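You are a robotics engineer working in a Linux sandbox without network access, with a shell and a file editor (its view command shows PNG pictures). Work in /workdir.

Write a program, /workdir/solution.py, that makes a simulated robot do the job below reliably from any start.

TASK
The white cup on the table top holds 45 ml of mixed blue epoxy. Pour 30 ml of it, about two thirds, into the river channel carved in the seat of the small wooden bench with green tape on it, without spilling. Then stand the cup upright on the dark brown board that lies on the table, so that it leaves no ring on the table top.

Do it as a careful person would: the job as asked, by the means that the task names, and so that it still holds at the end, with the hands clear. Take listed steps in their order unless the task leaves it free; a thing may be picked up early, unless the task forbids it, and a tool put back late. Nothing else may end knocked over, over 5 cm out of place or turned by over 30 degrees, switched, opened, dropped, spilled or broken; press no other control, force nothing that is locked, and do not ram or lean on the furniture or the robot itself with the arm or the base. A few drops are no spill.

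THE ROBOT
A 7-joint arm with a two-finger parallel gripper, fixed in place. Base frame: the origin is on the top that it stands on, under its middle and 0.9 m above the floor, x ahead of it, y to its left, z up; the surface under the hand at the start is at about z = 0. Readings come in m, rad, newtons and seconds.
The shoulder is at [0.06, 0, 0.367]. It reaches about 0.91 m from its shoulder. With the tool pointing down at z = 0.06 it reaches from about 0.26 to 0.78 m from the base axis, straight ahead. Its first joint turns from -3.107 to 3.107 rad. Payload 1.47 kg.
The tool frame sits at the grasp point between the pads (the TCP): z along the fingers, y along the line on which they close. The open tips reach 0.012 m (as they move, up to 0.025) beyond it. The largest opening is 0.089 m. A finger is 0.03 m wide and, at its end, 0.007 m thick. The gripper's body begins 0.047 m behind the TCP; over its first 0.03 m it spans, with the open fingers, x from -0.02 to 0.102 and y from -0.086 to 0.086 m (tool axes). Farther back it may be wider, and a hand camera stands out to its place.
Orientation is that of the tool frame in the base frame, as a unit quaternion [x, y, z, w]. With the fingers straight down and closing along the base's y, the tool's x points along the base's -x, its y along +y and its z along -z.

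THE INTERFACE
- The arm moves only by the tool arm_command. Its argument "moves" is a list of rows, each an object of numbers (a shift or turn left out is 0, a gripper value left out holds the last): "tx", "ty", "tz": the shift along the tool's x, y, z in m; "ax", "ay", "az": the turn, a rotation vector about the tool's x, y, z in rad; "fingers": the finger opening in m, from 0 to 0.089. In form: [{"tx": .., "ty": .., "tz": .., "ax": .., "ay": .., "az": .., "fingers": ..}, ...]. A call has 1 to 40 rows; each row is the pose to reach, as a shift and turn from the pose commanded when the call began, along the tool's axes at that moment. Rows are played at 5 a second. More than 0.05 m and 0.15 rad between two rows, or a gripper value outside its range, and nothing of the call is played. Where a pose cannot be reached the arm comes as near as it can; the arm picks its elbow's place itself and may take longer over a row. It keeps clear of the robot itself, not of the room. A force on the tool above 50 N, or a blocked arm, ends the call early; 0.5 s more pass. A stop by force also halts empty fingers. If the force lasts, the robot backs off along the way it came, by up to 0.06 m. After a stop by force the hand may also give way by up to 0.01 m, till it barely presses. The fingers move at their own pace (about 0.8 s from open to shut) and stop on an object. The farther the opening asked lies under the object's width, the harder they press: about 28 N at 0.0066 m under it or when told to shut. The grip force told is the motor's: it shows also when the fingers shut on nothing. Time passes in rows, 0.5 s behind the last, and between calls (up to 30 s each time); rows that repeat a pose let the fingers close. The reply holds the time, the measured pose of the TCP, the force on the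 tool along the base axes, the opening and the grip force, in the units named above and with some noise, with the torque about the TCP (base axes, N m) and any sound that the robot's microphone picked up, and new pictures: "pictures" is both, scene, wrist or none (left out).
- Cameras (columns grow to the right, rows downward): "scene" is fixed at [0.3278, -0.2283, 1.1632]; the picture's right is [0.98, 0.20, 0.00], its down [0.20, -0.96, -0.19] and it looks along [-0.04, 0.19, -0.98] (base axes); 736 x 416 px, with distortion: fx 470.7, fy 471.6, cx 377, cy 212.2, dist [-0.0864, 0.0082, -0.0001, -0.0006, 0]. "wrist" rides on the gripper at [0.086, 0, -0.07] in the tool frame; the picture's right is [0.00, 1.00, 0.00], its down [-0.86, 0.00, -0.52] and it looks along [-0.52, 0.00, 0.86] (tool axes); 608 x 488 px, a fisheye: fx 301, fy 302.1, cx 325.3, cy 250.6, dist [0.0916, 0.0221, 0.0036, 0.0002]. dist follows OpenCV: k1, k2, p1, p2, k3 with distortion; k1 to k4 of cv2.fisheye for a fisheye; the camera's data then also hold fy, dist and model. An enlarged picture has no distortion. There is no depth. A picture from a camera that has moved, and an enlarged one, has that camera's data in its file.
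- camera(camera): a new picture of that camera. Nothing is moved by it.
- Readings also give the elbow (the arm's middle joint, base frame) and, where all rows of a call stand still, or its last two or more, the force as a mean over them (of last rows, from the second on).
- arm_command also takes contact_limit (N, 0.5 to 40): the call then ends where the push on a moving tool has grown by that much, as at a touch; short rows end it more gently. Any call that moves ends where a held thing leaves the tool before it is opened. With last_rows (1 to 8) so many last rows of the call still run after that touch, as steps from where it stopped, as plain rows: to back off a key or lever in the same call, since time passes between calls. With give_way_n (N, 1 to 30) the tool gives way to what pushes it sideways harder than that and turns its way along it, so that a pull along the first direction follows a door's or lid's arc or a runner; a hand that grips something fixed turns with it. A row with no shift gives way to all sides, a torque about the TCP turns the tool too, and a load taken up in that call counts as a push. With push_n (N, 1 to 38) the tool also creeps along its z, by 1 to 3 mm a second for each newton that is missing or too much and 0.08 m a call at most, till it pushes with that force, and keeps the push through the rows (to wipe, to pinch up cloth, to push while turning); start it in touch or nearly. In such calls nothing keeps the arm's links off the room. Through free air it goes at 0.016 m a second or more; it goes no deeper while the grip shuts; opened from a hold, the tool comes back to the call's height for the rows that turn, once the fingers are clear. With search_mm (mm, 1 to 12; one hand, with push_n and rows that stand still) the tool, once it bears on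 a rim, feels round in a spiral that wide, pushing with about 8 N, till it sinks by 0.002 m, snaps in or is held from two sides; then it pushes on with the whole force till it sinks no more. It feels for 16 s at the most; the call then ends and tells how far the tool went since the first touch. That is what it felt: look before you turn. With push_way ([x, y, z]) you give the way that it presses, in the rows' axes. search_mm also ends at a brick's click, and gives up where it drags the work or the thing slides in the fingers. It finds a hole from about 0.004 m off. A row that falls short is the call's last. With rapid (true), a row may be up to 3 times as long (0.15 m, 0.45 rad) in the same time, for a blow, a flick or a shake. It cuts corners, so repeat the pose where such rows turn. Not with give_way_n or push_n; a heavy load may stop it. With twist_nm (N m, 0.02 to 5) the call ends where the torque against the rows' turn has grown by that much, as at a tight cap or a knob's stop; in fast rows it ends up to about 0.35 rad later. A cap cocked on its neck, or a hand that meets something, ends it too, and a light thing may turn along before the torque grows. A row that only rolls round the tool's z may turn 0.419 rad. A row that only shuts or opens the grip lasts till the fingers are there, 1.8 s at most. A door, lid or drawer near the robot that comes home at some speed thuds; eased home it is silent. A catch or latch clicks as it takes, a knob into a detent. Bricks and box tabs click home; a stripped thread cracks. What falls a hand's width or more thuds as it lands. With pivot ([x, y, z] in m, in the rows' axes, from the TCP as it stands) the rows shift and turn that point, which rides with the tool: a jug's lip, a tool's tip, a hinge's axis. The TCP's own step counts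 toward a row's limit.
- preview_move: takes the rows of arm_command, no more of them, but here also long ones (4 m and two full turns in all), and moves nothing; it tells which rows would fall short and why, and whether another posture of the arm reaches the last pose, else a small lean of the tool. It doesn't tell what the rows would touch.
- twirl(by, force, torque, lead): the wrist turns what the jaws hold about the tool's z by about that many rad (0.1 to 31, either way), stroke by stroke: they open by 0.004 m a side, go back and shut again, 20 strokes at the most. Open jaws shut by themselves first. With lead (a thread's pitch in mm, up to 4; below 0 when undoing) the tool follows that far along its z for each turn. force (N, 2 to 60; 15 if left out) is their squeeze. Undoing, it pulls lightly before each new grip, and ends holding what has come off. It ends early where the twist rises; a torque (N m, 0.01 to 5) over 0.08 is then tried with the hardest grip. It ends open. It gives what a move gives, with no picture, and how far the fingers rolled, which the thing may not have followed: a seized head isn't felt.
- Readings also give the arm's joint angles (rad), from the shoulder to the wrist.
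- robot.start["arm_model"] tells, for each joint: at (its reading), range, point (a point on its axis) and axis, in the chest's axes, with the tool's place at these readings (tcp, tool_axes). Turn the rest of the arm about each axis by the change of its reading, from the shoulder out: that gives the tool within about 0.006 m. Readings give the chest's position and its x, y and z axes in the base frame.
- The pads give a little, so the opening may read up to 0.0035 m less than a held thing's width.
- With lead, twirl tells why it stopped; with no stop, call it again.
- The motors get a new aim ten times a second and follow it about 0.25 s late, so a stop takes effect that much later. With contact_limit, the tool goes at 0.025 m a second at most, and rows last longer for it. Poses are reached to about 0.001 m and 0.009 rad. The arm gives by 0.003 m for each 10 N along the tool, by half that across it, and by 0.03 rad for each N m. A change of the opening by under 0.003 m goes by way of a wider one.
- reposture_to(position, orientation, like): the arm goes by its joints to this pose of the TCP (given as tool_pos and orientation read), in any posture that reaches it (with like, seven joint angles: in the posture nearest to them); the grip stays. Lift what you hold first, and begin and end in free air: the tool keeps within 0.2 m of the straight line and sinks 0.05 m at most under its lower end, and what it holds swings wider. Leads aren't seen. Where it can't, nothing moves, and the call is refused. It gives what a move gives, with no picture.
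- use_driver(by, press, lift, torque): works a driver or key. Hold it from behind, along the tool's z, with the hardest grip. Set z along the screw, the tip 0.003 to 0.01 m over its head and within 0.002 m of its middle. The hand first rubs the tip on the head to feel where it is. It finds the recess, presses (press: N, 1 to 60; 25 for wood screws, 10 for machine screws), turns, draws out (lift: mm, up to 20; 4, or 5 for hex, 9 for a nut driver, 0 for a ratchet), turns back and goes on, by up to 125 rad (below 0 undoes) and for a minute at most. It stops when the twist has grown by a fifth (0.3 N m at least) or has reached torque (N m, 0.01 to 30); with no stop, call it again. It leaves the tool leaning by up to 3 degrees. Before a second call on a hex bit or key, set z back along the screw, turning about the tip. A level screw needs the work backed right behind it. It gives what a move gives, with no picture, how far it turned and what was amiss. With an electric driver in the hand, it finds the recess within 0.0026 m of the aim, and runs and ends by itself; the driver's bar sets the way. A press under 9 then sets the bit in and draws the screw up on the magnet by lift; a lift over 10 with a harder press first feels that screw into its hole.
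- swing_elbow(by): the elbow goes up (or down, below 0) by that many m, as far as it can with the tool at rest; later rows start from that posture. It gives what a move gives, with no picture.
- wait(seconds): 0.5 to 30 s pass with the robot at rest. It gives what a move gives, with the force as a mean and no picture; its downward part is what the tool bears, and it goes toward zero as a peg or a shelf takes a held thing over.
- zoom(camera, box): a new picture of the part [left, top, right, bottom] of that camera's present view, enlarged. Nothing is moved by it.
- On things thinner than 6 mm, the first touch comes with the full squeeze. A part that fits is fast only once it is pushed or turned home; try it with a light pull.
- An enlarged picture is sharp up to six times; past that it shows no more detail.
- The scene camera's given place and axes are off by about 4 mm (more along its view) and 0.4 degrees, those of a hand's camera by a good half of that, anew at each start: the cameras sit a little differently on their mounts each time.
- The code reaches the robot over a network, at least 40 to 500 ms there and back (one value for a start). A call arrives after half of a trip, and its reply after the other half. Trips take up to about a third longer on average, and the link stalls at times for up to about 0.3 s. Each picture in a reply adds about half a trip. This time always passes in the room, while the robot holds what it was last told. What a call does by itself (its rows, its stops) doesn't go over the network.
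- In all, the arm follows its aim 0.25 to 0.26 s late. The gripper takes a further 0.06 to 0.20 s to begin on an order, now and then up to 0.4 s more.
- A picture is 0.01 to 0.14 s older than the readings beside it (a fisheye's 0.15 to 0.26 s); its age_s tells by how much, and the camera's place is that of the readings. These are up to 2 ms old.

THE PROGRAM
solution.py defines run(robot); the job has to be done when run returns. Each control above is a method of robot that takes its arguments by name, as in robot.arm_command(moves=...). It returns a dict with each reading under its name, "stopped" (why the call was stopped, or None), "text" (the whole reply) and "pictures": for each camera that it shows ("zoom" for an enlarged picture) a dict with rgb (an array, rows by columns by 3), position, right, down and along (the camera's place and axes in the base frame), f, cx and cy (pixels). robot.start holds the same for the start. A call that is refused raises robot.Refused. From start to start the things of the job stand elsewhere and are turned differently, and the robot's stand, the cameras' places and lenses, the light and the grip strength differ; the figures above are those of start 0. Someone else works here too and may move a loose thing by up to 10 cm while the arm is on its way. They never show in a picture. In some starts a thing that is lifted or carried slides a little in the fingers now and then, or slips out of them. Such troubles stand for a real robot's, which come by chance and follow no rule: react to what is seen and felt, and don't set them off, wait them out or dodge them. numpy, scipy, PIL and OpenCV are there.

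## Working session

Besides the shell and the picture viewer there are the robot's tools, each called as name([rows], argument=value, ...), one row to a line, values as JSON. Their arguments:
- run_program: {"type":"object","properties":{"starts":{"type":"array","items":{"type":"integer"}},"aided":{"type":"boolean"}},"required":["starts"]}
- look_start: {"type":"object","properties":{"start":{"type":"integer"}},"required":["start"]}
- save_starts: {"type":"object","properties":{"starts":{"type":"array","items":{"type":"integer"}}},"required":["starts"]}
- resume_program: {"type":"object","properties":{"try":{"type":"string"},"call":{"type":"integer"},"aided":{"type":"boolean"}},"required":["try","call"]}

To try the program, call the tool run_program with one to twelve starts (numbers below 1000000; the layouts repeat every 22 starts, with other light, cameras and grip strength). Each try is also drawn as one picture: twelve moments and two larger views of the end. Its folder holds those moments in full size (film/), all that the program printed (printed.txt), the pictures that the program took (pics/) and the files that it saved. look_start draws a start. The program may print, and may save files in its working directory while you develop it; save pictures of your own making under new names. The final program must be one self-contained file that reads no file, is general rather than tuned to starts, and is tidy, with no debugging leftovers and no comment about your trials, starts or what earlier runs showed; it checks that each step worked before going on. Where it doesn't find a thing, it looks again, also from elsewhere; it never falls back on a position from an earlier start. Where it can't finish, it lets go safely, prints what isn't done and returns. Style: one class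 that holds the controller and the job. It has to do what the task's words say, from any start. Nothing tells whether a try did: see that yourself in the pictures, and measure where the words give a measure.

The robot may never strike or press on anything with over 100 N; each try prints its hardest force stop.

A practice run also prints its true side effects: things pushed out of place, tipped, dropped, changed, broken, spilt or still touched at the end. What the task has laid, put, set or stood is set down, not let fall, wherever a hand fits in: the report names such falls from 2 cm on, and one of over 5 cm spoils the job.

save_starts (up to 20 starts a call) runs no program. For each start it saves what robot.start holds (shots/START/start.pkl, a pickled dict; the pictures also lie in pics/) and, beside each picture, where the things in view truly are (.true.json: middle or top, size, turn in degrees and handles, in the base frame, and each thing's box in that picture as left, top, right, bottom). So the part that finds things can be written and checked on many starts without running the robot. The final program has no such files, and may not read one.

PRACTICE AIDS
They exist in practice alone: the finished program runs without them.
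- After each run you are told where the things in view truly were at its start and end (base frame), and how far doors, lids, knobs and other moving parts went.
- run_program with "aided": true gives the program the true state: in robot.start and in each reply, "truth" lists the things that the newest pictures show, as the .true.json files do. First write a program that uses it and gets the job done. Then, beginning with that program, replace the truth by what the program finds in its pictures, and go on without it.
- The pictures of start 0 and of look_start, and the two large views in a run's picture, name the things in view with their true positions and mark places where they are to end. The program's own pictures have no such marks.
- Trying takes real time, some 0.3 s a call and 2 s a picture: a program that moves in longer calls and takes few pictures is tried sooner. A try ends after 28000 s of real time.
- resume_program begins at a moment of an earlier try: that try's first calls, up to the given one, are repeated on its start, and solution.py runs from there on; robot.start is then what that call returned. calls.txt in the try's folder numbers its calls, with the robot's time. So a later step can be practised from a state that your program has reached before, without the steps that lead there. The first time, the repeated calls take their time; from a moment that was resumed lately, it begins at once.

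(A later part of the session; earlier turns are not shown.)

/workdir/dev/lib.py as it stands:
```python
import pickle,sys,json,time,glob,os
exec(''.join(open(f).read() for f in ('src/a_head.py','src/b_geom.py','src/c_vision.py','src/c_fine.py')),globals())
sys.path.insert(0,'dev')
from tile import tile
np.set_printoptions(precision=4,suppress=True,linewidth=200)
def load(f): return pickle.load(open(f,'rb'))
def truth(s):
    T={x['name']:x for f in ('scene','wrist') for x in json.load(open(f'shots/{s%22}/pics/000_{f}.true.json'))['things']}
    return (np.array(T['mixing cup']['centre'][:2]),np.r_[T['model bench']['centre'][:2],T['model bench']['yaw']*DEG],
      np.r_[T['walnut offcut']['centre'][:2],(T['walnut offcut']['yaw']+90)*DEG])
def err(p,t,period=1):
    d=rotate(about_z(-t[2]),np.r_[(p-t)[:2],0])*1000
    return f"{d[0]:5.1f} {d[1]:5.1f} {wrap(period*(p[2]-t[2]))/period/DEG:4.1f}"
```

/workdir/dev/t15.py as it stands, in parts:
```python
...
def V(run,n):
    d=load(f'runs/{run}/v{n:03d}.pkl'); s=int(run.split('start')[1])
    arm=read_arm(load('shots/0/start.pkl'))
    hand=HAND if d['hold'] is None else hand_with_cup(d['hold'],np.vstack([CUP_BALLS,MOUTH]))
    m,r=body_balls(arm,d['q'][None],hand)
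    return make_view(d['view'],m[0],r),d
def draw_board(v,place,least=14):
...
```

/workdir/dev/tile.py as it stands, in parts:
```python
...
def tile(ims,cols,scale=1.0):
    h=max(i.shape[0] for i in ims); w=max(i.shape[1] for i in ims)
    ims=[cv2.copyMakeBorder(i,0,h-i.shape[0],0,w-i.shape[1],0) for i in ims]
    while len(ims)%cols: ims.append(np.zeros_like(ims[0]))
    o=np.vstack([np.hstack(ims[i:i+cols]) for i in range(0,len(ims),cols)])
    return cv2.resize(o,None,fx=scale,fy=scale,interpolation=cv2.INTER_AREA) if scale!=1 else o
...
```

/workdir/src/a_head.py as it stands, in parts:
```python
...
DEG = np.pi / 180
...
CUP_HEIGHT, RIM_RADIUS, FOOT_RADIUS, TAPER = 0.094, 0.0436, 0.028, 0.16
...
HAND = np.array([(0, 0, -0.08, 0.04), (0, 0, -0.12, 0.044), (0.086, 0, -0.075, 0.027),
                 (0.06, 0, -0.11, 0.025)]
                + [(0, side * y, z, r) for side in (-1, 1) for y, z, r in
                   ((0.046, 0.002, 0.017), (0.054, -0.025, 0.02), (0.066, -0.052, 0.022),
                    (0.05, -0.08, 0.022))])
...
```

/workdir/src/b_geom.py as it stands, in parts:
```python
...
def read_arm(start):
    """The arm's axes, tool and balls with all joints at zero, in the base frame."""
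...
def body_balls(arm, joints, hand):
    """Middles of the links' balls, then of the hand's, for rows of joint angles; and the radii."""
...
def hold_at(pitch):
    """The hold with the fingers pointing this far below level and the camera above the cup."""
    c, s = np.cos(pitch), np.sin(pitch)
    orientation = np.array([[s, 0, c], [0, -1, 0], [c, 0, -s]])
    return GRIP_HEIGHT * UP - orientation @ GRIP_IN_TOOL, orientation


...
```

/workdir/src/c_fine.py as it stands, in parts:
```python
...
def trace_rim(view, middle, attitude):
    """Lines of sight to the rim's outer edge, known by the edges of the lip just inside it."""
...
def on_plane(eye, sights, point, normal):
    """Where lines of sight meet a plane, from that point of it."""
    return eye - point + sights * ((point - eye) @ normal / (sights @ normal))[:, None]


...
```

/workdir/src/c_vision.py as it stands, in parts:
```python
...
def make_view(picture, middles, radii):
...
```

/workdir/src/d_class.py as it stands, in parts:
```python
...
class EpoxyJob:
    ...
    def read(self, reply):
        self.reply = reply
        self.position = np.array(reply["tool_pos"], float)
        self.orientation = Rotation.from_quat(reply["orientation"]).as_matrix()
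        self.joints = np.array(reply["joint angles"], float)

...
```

```bash
cd /workdir && grep -n "Trouble\|gauge" runs/016_start1/printed.txt | cut -c1-90 | sed -n 8,16p; grep -n "Trouble\|gauge" runs/016_start10/printed.txt | cut -c1-90 | sed -n 6,12p; ls runs/016_start1/*.pkl | xargs -n1 basename | tr '\n' ' '
```

```text
24:[ 72  187.7] gauge 18.13 bias 1.92 hold [-12.4  -0.2  60.7] up [ 0.863 -0.004 -0.506] |
27:[ 83  219.7] gauge 17.43 bias 1.92 hold [-12.3  -0.1  60.4] up [ 0.861 -0.005 -0.508] |
30:[ 91  230.8] gauge 17.47 bias 1.92 hold [-12.7   0.6  60.6] up [ 0.862 -0.005 -0.506] |
31:Trouble: the board does not show under the cup.
37:[104  248.6] gauge 17.57 bias 1.92 hold [-12.6   0.1  60.5] up [ 0.862 -0.004 -0.506] |
38:Trouble: the board does not show under the cup.
44:[117  267.5] gauge 17.53 bias 1.92 hold [-12.8   0.6  60.4] up [ 0.861 -0.004 -0.508] |
45:Trouble: the board does not show under the cup.
51:[130  285.8] gauge 17.58 bias 1.92 hold [-12.8   0.4  60.6] up [ 0.863 -0.006 -0.505] |
22:[ 44  111.7] gauge 15.59 bias 0.16 hold [-14.1   0.8  53. ] up [ 0.926  0.014 -0.378] |
25:[ 52  124.1] gauge 15.03 bias 0.16 hold [-14.4   1.1  53.1] up [ 0.925  0.018 -0.38 ] |
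26:Trouble: the board does not show under the cup.
31:[ 62  139.9] gauge 14.99 bias 0.16 hold [-14.1   0.9  53.1] up [ 0.925  0.016 -0.381] |
32:Trouble: the board does not show under the cup.
37:[ 72  154.8] gauge 14.99 bias 0.16 hold [-13.8   0.6  52.7] up [ 0.925  0.018 -0.381] |
38:Trouble: the board does not show under the cup.
v001.pkl v002.pkl v004.pkl v005.pkl v007.pkl v008.pkl v010.pkl v011.pkl v014.pkl v015.pkl v019.pkl v020.pkl v021.pkl v022.pkl v024.pkl v025.pkl v026.pkl v027.pkl v029.pkl v038.pkl v039.pkl v041.pkl v049.pkl v050.pkl v052.pkl v060.pkl v061.pkl v063.pkl v071.pkl v072.pkl v074.pkl v082.pkl v083.pkl v084.pkl v085.pkl v087.pkl v088.pkl v090.pkl v091.pkl v094.pkl v095.pkl v097.pkl v098.pkl v100.pkl v101.pkl v103.pkl v104.pkl v107.pkl v108.pkl v110.pkl v111.pkl v113.pkl v114.pkl v116.pkl v117.pkl v120.pkl v121.pkl v123.pkl v124.pkl v126.pkl v127.pkl v129.pkl v130.pkl v133.pkl v134.pkl v136.pkl v137.pkl v139.pkl v140.pkl v142.pkl v143.pkl v146.pkl v147.pkl v149.pkl v150.pkl v152.pkl v153.pkl v155.pkl v156.pkl v159.pkl v160.pkl v162.pkl v163.pkl v165.pkl v166.pkl v168.pkl v169.pkl v172.pkl v173.pkl v175.pkl v176.pkl v178.pkl v179.pkl v181.pkl v182.pkl v185.pkl v186.pkl v188.pkl v189.pkl v191.pkl v192.pkl v194.pkl v195.pkl v198.pkl v199.pkl v201.pkl v202.pkl v204.pkl v205.pkl v207.pkl v208.pkl v211.pkl v212.pkl v214.pkl v215.pkl v217.pkl v218.pkl v220.pkl v221.pkl 
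```

```bash
cd /workdir && cat > dev/t17.py <<'E'
import sys
src=open('dev/t15.py').read().split("if __name__")[0]
exec(src)
ims=[]
for run,n in (('016_start1',85),('016_start1',87),('016_start1',90),('016_start10',48),('016_start10',49),('016_start10',51)):
    v,d=V(run,n); print(d['camera'],d['box']); im=draw_board(v,d['board']); ims.append(cv2.resize(im,(608,488)))
cv2.imwrite('out/a.png',tile(ims,3,1))
E
python3 dev/t17.py
```

```text
wrist None
None 0 0
scene None
[0.5576 0.2227 1.6755] 46 46
wrist None
None 0 0
scene None
[0.3727 0.0959 1.3714] 116 116
wrist None
None 2 2
wrist None
None 6 6
```

View /workdir/out/a.png

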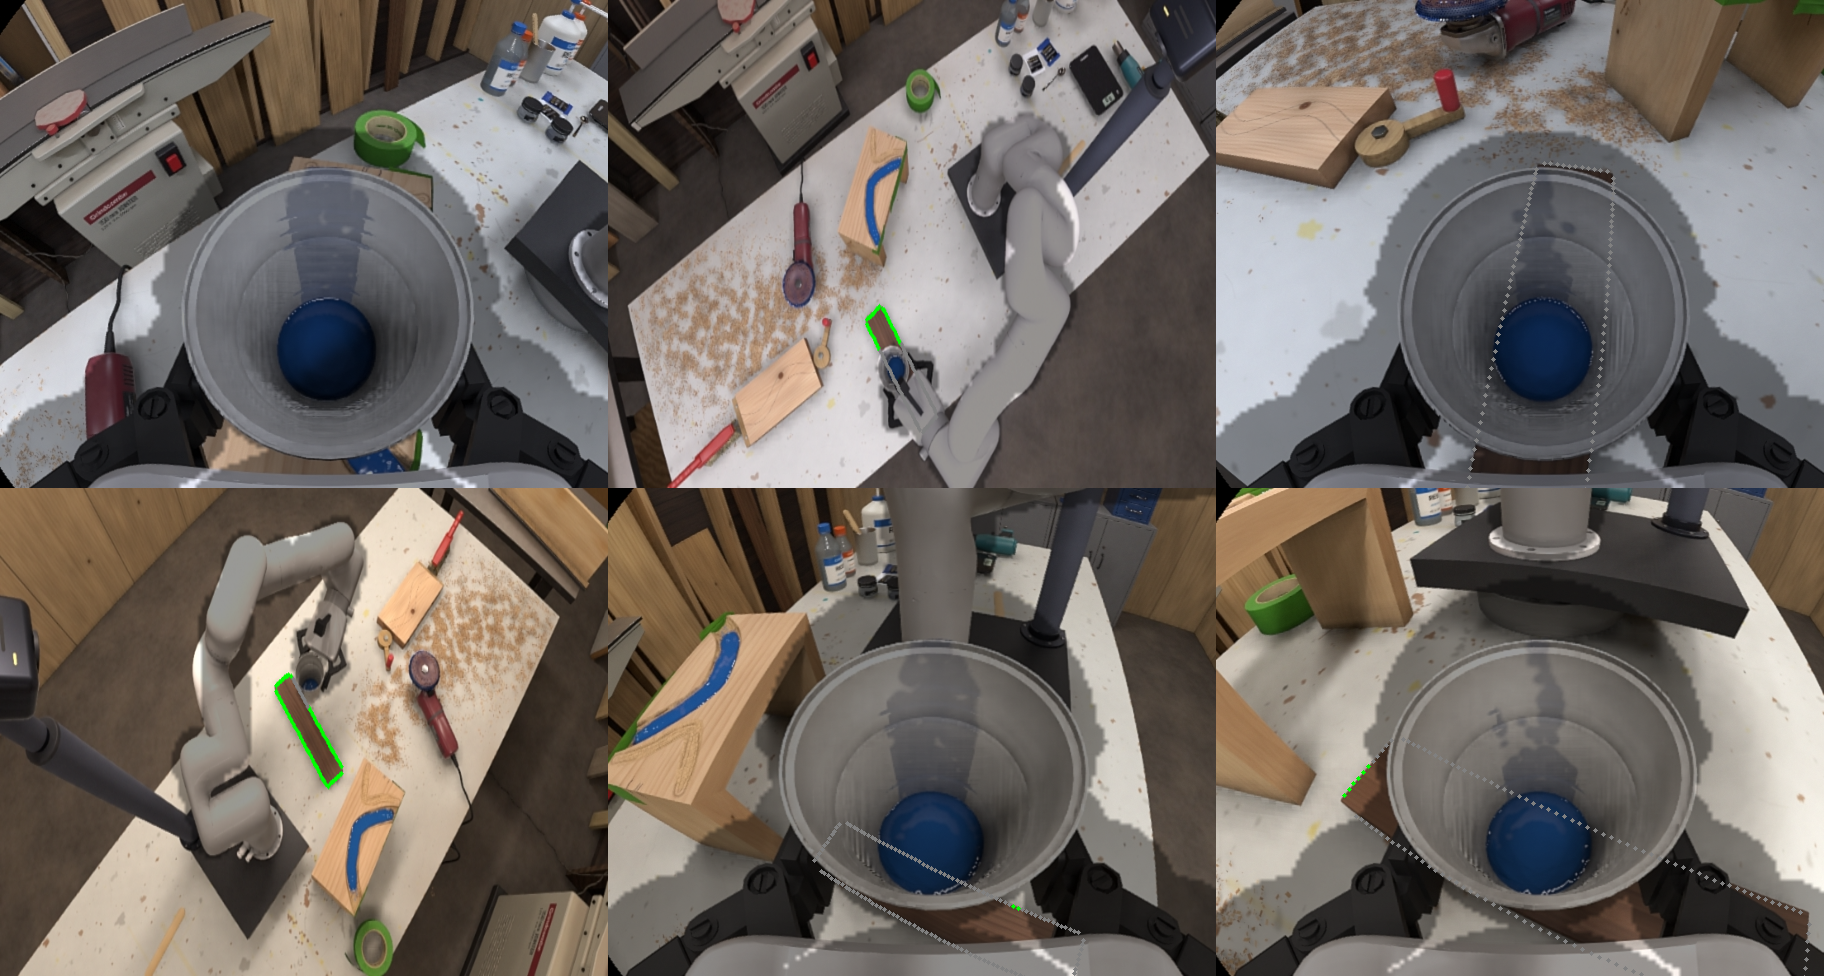

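```bash
cd /workdir && cat > dev/t18.py <<'E'
exec(open('dev/t15.py').read().split("if __name__")[0])
E=[]
for s in range(40):
    st=load(f'shots/{s}/start.pkl'); arm=read_arm(st)
    m,r=body_balls(arm,np.array([st['joint angles']]),HAND)
    T={x['name']:x for f in ('scene','wrist') for x in json.load(open(f'shots/{s}/pics/000_{f}.true.json'))['things']}
    out=f'{s:2d}'
    for cam in ('scene','wrist'):
        v=make_view(st['pictures'][cam],m[0],r)
        for name,fit,per,dy in (('walnut offcut',fit_board,2,90),('model bench',fit_bench,1,0)):
            if name not in T: out+=' | -'; continue
            t=np.r_[T[name]['centre'][:2],(T[name]['yaw']+dy)*DEG]
            p=fit(v,t+[0.004,-0.003,0.01],70)
            out+=' | '+(err(p,t,per) if p is not None else '      none      ')
    print(out)
E
python3 dev/t18.py
```

```text
 0 |       none       |  -3.9  -1.2 -0.2 |  -1.2   0.2  0.4 |   0.6   0.8 -0.4
 1 |  -0.6  -0.4  0.0 |   1.4   2.9  0.2 |   2.9   1.2 -0.2 |       none      
 2 |  -3.8   6.5  0.0 |  -0.3  -8.8  0.6 |  -4.2  -2.0  0.4 |       none      
 3 |  -1.4   1.1 -0.2 |  -0.6   2.2  0.2 |  -1.4  -4.4 -0.2 |  -0.5  -0.3  0.8
 4 |   6.2  -4.3 -0.4 |   5.1  -4.0  0.6 |  -1.3  -2.8 -0.6 |  -0.9  -8.0  0.6
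 5 |  -8.2   0.2  0.4 |  -9.1  -0.0  0.0 |  -4.2   1.7 -0.2 |       none      
 6 |  -1.4   1.1  1.0 |  -0.8  -1.5  0.6 |   1.1  -6.4  0.6 |  -1.9  -1.0  0.0
 7 |   1.2   7.8  0.4 |  -7.4   4.6  0.2 |   2.8   0.3  0.4 |       none      
 8 |  -1.9   4.2  0.0 |   2.9  -2.0 -0.4 |   3.6  -1.3  0.0 |       none      
 9 |  11.4   7.6 -0.2 |   9.7  -3.2  0.0 |   3.9   1.5 -0.0 |       none      
10 |   0.2   1.0 -0.2 |  -0.0  -1.6 -0.2 |   4.2  -2.0 -0.2 |       none      
11 |  -0.1   7.6 -0.4 |   1.3   5.5  0.6 |   2.0  -2.9 -0.6 |   0.9  -2.0  0.2
12 |  -0.8   0.5 -0.4 |   2.7   5.0 -0.4 |   1.1   2.1  0.0 |       none      
13 |  -3.2  -1.7  0.4 |   2.3   4.4  0.2 |  -4.2  -3.2 -0.2 |   2.8  -1.1 -0.2
14 |  -1.7   0.2 -0.6 |  -1.1  -1.2  1.0 |       none       |  -1.7  -1.2  0.4
15 |   0.8   1.0  0.6 |   5.7  -1.7  0.0 |   0.7   3.0  0.2 |       none      
16 |   0.5   2.5  0.2 |       none       |   4.0   4.6  0.4 |  -0.9   2.8  0.4
17 |  -1.4  -4.5 -0.0 |  -3.5   1.4  0.8 |   2.0   2.5 -0.2 |       none      
18 | -12.3   5.6 -0.2 |   8.2  -4.9  0.0 |   8.2   6.3 -0.4 |       none      
19 |   2.4  -8.2 -0.2 |   4.0   6.7 -0.2 |  -0.2  -0.8 -0.4 |       none      
20 |  -0.5  -2.3  0.6 |   2.0   0.6  0.8 |  -5.5   1.2 -0.6 |  -2.4  -6.0  0.4
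21 |  -2.4   0.9  0.4 |   1.2   1.0  0.2 |       none       |       none      
22 |  -7.3   2.1  0.8 |  -7.4   0.2  0.2 |  -1.8   1.2  0.4 |       none      
23 |   6.4  -0.8  0.2 |   4.8   7.4  0.6 |   0.4  -1.4  0.0 |  -0.6  -0.1  0.0
24 |  -6.2   2.5 -0.4 |   3.1  -4.2  0.6 |  -2.6  -4.5 -0.4 |       none      
25 |  -2.9  -1.9 -0.2 |  -2.5   1.2  0.8 |   2.1   2.1 -0.2 |   2.5   0.7  0.6
26 |  -3.8  -2.9 -0.6 |  -2.9  -0.0 -0.2 |       none       |   7.6  -3.9  0.6
27 |  -1.8   8.2 -0.2 |  -4.6   4.5 -0.4 |       none       |  -0.6   1.6 -0.8
28 |   8.7  -7.8 -0.8 |  -2.4   7.5  0.2 |  10.1   7.8 -0.4 |  -4.3  -3.5 -0.8
29 |  -9.7  -1.3 -0.2 |   2.2  -4.8 -0.6 |  -3.2   1.2  0.0 |       none      
30 |   0.1   2.2  0.4 |   2.4  -0.5  0.2 |   3.7  -3.8  0.0 |  -6.6   0.4 -0.6
31 |   6.0  -1.9 -0.4 |   2.7  -3.3  0.6 |   5.9   2.1  0.2 |   3.2  -3.3  0.2
32 |   2.7  -1.0  0.2 |  -0.0  -3.1  0.4 |   1.7  -2.0 -0.4 |  -1.6   2.9  0.4
33 |  -5.5  -5.0 -0.4 |  -5.6  -3.0  0.8 |   8.4   5.1 -0.2 |       none      
34 |  -0.4   2.5  0.4 |   3.8  -2.0  0.6 |  -1.9   3.0  0.0 |       none      
35 |  -1.4  13.3  0.0 |   5.4  -9.6  0.2 |   0.8  -5.7  0.0 |  -1.2   2.9 -0.2
36 |  -2.2  -1.4  0.4 |   3.8   0.8  0.6 |  -1.2  -2.3  0.4 |   3.3  -0.7  1.0
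37 |  -9.9  15.9  0.8 |   4.5  12.8  1.0 |  -1.7  -0.0  0.6 |  -0.9   1.7  0.0
38 |   5.0   2.6  0.6 |   4.1   2.4  1.0 |   0.5   2.5  0.2 |  -0.9   0.8  1.0
39 |   3.1  -0.0 -0.2 |   3.0  -3.6  0.0 |  -2.4  -0.0 -0.2 |  -1.6   4.4  0.4
```

```bash
cd /workdir && cat > dev/t19.py <<'E'
exec(open('dev/t15.py').read().split("if __name__")[0])
import re
for run in ('016_start2','016_start3','016_start4','016_start8','016_start1','016_start10','016_start12','015_start0'):
    print(run)
    for f in sorted(glob.glob(f'runs/{run}/v*.pkl'))[:34]:
        n=int(f[-7:-4]); d=load(f)
        if d['hold'] is None or d['camera']!='wrist' or d['box'] is not None: continue
        v,d=V(run,n); h=d['hold']; att=d['R']@h[1].T; foot=d['pos']-att@h[0]; mouth=foot+CUP_HEIGHT*att[:,2]
        s=trace_rim(v,mouth,att)
        # rim sights in the tool frame
        st=s@d['R']; eye=(v['position']-d['pos'])@d['R']
        h0=hold_at(np.round(np.arcsin(-h[1][2,2])/DEG/8.5)*8.5*DEG+0) if n<12 else h0
        a0=h0[1].T; m0=-a0@h0[0]+CUP_HEIGHT*a0[:,2]
        rim=on_plane(eye,st,m0,a0[:,2])@a0
        def mis(x): return np.linalg.norm((rim[:,:2]-x[:2])/(x[2],x[3]),axis=1)-1
        x=least_squares(mis,[0,0,.043,.043],loss='soft_l1',f_scale=0.005,x_scale=0.001).x
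        t=d['truth']['mixing cup']
        print('  ',n,len(s),np.round(x*1000,2),'tilt',round(np.degrees(np.arccos(min(att[2,2],1))),1),t['tilt'])
E
python3 dev/t19.py
```

```text
016_start2
   10 119 [ 0.14  0.04 44.9  44.66] tilt 0.5 0
   14 120 [ 2.3  -0.35 43.74 40.29] tilt 0.1 0
   19 119 [ 2.24 -0.17 43.78 40.3 ] tilt 0.2 0
   22 120 [ 2.21 -0.14 43.75 40.26] tilt 0.2 0
   25 115 [ 2.43 -0.42 43.75 40.28] tilt 0.3 0
   26 116 [ 2.57 -0.19 43.69 40.19] tilt 0.3 0
   29 120 [ 2.34 -0.36 44.03 40.47] tilt 44.6 45
   38 117 [ 2.21 -0.29 43.88 40.33] tilt 0.1 0
   41 120 [ 2.42 -0.32 44.08 40.55] tilt 44.6 45
   49 117 [ 2.23 -0.26 43.84 40.29] tilt 0.2 0
   52 117 [ 2.25 -0.27 43.82 40.29] tilt 0.3 0
   55 120 [ 1.3   0.18 43.78 40.23] tilt 0.1 0
   57 118 [ 1.34  0.86 43.6  40.16] tilt 0.0 0
   60 117 [ 1.3   1.11 43.62 40.15] tilt 0.1 0
016_start3
   10 108 [ 0.66  0.5  42.5  42.3 ] tilt 0.2 0
   14 112 [ 0.57  0.1  42.14 39.18] tilt 0.0 0
   19 118 [ 0.83  0.27 41.97 39.04] tilt 0.0 0
   22 119 [ 0.83  0.27 42.02 39.03] tilt 0.5 0
   25 117 [ 1.93 -0.1  42.09 39.09] tilt 0.1 0
   26 116 [ 1.81  0.01 42.09 39.13] tilt 0.1 0
   29 116 [ 1.57 -0.47 42.2  39.3 ] tilt 44.8 45
   38 115 [ 1.66  0.21 41.98 39.02] tilt 0.1 0
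   41 108 [ 1.78  0.13 42.26 39.37] tilt 45.0 45
   49 114 [ 1.67  0.3  42.08 39.09] tilt 0.2 0
   52 111 [ 2.22 -0.24 42.22 39.31] tilt 44.7 45
   60 117 [ 1.83 -0.05 41.89 38.92] tilt 0.2 0
   63 117 [ 1.84 -0.06 41.87 38.91] tilt 0.1 0
   66 118 [ 3.17 -0.6  42.06 39.2 ] tilt 0.1 0
   68 118 [ 2.5  -0.41 42.09 39.11] tilt 0.2 0
   71 116 [ 2.41 -0.34 42.11 39.2 ] tilt 0.3 0
016_start4
   10 119 [ 1.64  0.06 43.21 43.11] tilt 0.2 0
   14 119 [ 1.    0.21 42.28 39.09] tilt 0.2 0
   19 117 [ 0.84  0.15 42.08 38.89] tilt 0.2 0
   22 117 [ 0.84  0.16 42.06 38.87] tilt 0.1 0
   25 119 [ 1.97 -0.78 42.5  39.16] tilt 0.3 0
   26 117 [ 1.94 -0.79 42.48 39.13] tilt 0.3 0
   29 118 [ 1.09  0.25 41.78 38.51] tilt 45.0 45
   38 120 [ 1.93 -0.89 42.24 38.95] tilt 0.3 1
   41 120 [ 1.65 -0.26 42.21 38.9 ] tilt 45.3 45
   49 119 [ 2.02 -0.15 42.38 39.03] tilt 0.2 0
   52 118 [ 2.05 -0.15 42.28 38.97] tilt 0.2 0
   55 119 [ 2.01 -0.76 42.33 38.94] tilt 0.2 0
   57 117 [ 1.56 -0.31 41.93 38.6 ] tilt 0.2 0
   60 119 [ 2.   -0.5  42.2  38.82] tilt 0.2 0
016_start8
   10 120 [ 0.66  1.92 43.92 43.67] tilt 0.1 0
   14 120 [-0.61 -0.39 44.45 41.77] tilt 0.1 0
   19 111 [ 1.43 -0.43 44.63 42.18] tilt 0.4 3
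   22 120 [ 1.25 -0.39 44.59 42.13] tilt 2.5 3
   25 120 [ 1.87 -0.36 44.98 42.61] tilt 0.1 1
   26 120 [ 1.9  -0.35 44.99 42.61] tilt 0.1 1
   29 120 [ 1.57 -0.28 44.91 42.57] tilt 45.1 45
   38 120 [ 3.88 -0.36 45.74 43.47] tilt 0.1 4
   41 120 [ 4.11 -0.13 46.02 43.73] tilt 45.0 45
   49 120 [ 3.9  -0.33 46.07 43.8 ] tilt 0.2 0
   52 120 [ 4.21 -0.06 46.3  43.99] tilt 45.1 45
   60 120 [ 3.84 -0.3  45.91 43.64] tilt 0.0 0
   63 120 [ 3.83 -0.3  45.9  43.64] tilt 0.1 0
   66 120 [ 3.73 -0.49 45.81 43.51] tilt 0.1 1
   68 120 [ 3.36 -0.43 45.93 43.6 ] tilt 0.1 1
   71 120 [ 3.8  -0.44 46.24 43.85] tilt 0.3 0
016_start1
   10 119 [-1.5   0.8  45.53 44.2 ] tilt 0.1 0
   14 119 [-1.39  0.19 45.56 41.58] tilt 0.3 0
   19 113 [-0.92  0.48 45.41 41.52] tilt 0.3 2
   22 113 [-0.94  0.48 45.37 41.52] tilt 0.5 2
   25 120 [-1.18  0.13 45.44 41.31] tilt 0.2 2
   26 120 [-1.35  0.12 45.42 41.33] tilt 0.2 2
   29 116 [-0.27  0.27 45.82 41.69] tilt 44.9 46
   38 118 [-1.2   0.11 45.64 41.45] tilt 0.4 1
   41 113 [-0.6   0.39 45.91 41.8 ] tilt 44.8 46
   49 119 [-1.12  0.35 45.69 41.44] tilt 0.3 1
   52 112 [-0.86  0.15 45.71 41.56] tilt 44.7 46
   60 118 [-1.04 -0.08 45.78 41.45] tilt 0.4 1
   63 112 [-0.8  -0.12 45.92 41.65] tilt 45.1 46
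   71 118 [-0.65  0.28 45.81 41.47] tilt 0.2 1
   74 114 [-0.41  0.21 46.06 41.75] tilt 44.9 46
   82 119 [-0.48  0.2  46.02 41.61] tilt 0.4 1
016_start10
   10 119 [-2.16  0.02 44.88 43.88] tilt 0.2 0
   14 120 [-1.85 -0.39 45.26 41.67] tilt 0.3 0
   19 117 [ 1.84  0.11 45.47 42.96] tilt 0.2 5
   22 120 [ 1.54  0.13 45.47 43.01] tilt 3.7 5
   27 115 [ 6.37 -0.56 45.95 46.44] tilt 0.2 7
   30 117 [ 6.11 -0.75 45.72 46.2 ] tilt 0.1 7
   31 117 [ 6.14 -0.72 45.73 46.17] tilt 0.1 7
   34 110 [ 5.62 -0.77 45.84 46.21] tilt 45.2 47
   43 116 [ 6.17 -0.9  46.1  46.61] tilt 0.2 2
   46 118 [ 6.09 -0.89 46.09 46.6 ] tilt 0.3 2
   49 118 [ 5.87 -0.85 46.05 46.57] tilt 0.2 2
   51 119 [ 6.45 -1.26 46.04 46.66] tilt 0.2 2
   56 119 [ 5.9  -0.94 45.78 46.42] tilt 0.1 2
   59 120 [ 6.25 -0.93 46.08 46.68] tilt 0.1 2
   61 120 [ 6.13 -1.07 46.02 46.6 ] tilt 0.1 2
016_start12
   10 113 [-0.39  0.68 44.89 44.74] tilt 0.1 0
   14 120 [ 1.17  0.   44.07 41.34] tilt 0.1 0
   19 120 [ 0.93  0.05 43.96 40.95] tilt 0.3 0
   22 120 [ 0.94  0.03 43.9  40.91] tilt 0.3 0
   25 118 [ 1.36  0.54 44.49 41.26] tilt 0.4 1
   26 118 [ 1.33  0.54 44.29 41.06] tilt 0.4 1
   29 119 [ 1.24  0.62 43.98 40.81] tilt 44.7 45
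   38 117 [ 0.91  0.92 44.31 41.11] tilt 0.2 0
   41 120 [ 3.59  0.37 43.96 41.16] tilt 45.0 46
   49 119 [ 3.69  1.   44.23 41.47] tilt 0.1 1
   52 120 [ 3.32  0.81 43.86 41.11] tilt 45.1 45
015_start0
   10 113 [-0.39  0.38 43.29 43.12] tilt 0.2 0
   14 120 [ 0.68 -0.64 42.7  40.18] tilt 0.2 0
   19 120 [ 3.72 -0.45 43.44 41.08] tilt 0.3 3
   22 120 [ 3.62 -0.4  43.43 41.16] tilt 2.0 3
   25 120 [ 5.11 -1.34 43.58 41.66] tilt 0.4 2
   26 120 [ 5.11 -1.41 43.52 41.62] tilt 0.4 2
   29 118 [ 5.59 -1.43 43.5  41.27] tilt 44.8 46
   38 120 [ 5.07 -1.33 43.62 41.69] tilt 0.4 0
   41 120 [ 7.6  -1.53 44.03 42.08] tilt 45.1 46
   49 120 [ 6.8  -1.2  44.19 42.36] tilt 0.3 1
   52 120 [ 6.78 -1.27 44.2  42.41] tilt 0.9 1
   55 120 [10.74  1.11 44.66 43.62] tilt 0.1 4
   57 120 [ 9.79 -0.29 44.6  43.56] tilt 0.2 4
   62 120 [10.36  0.09 44.81 43.69] tilt 0.2 1
   65 118 [10.4  -0.24 44.79 43.73] tilt 0.2 1
```

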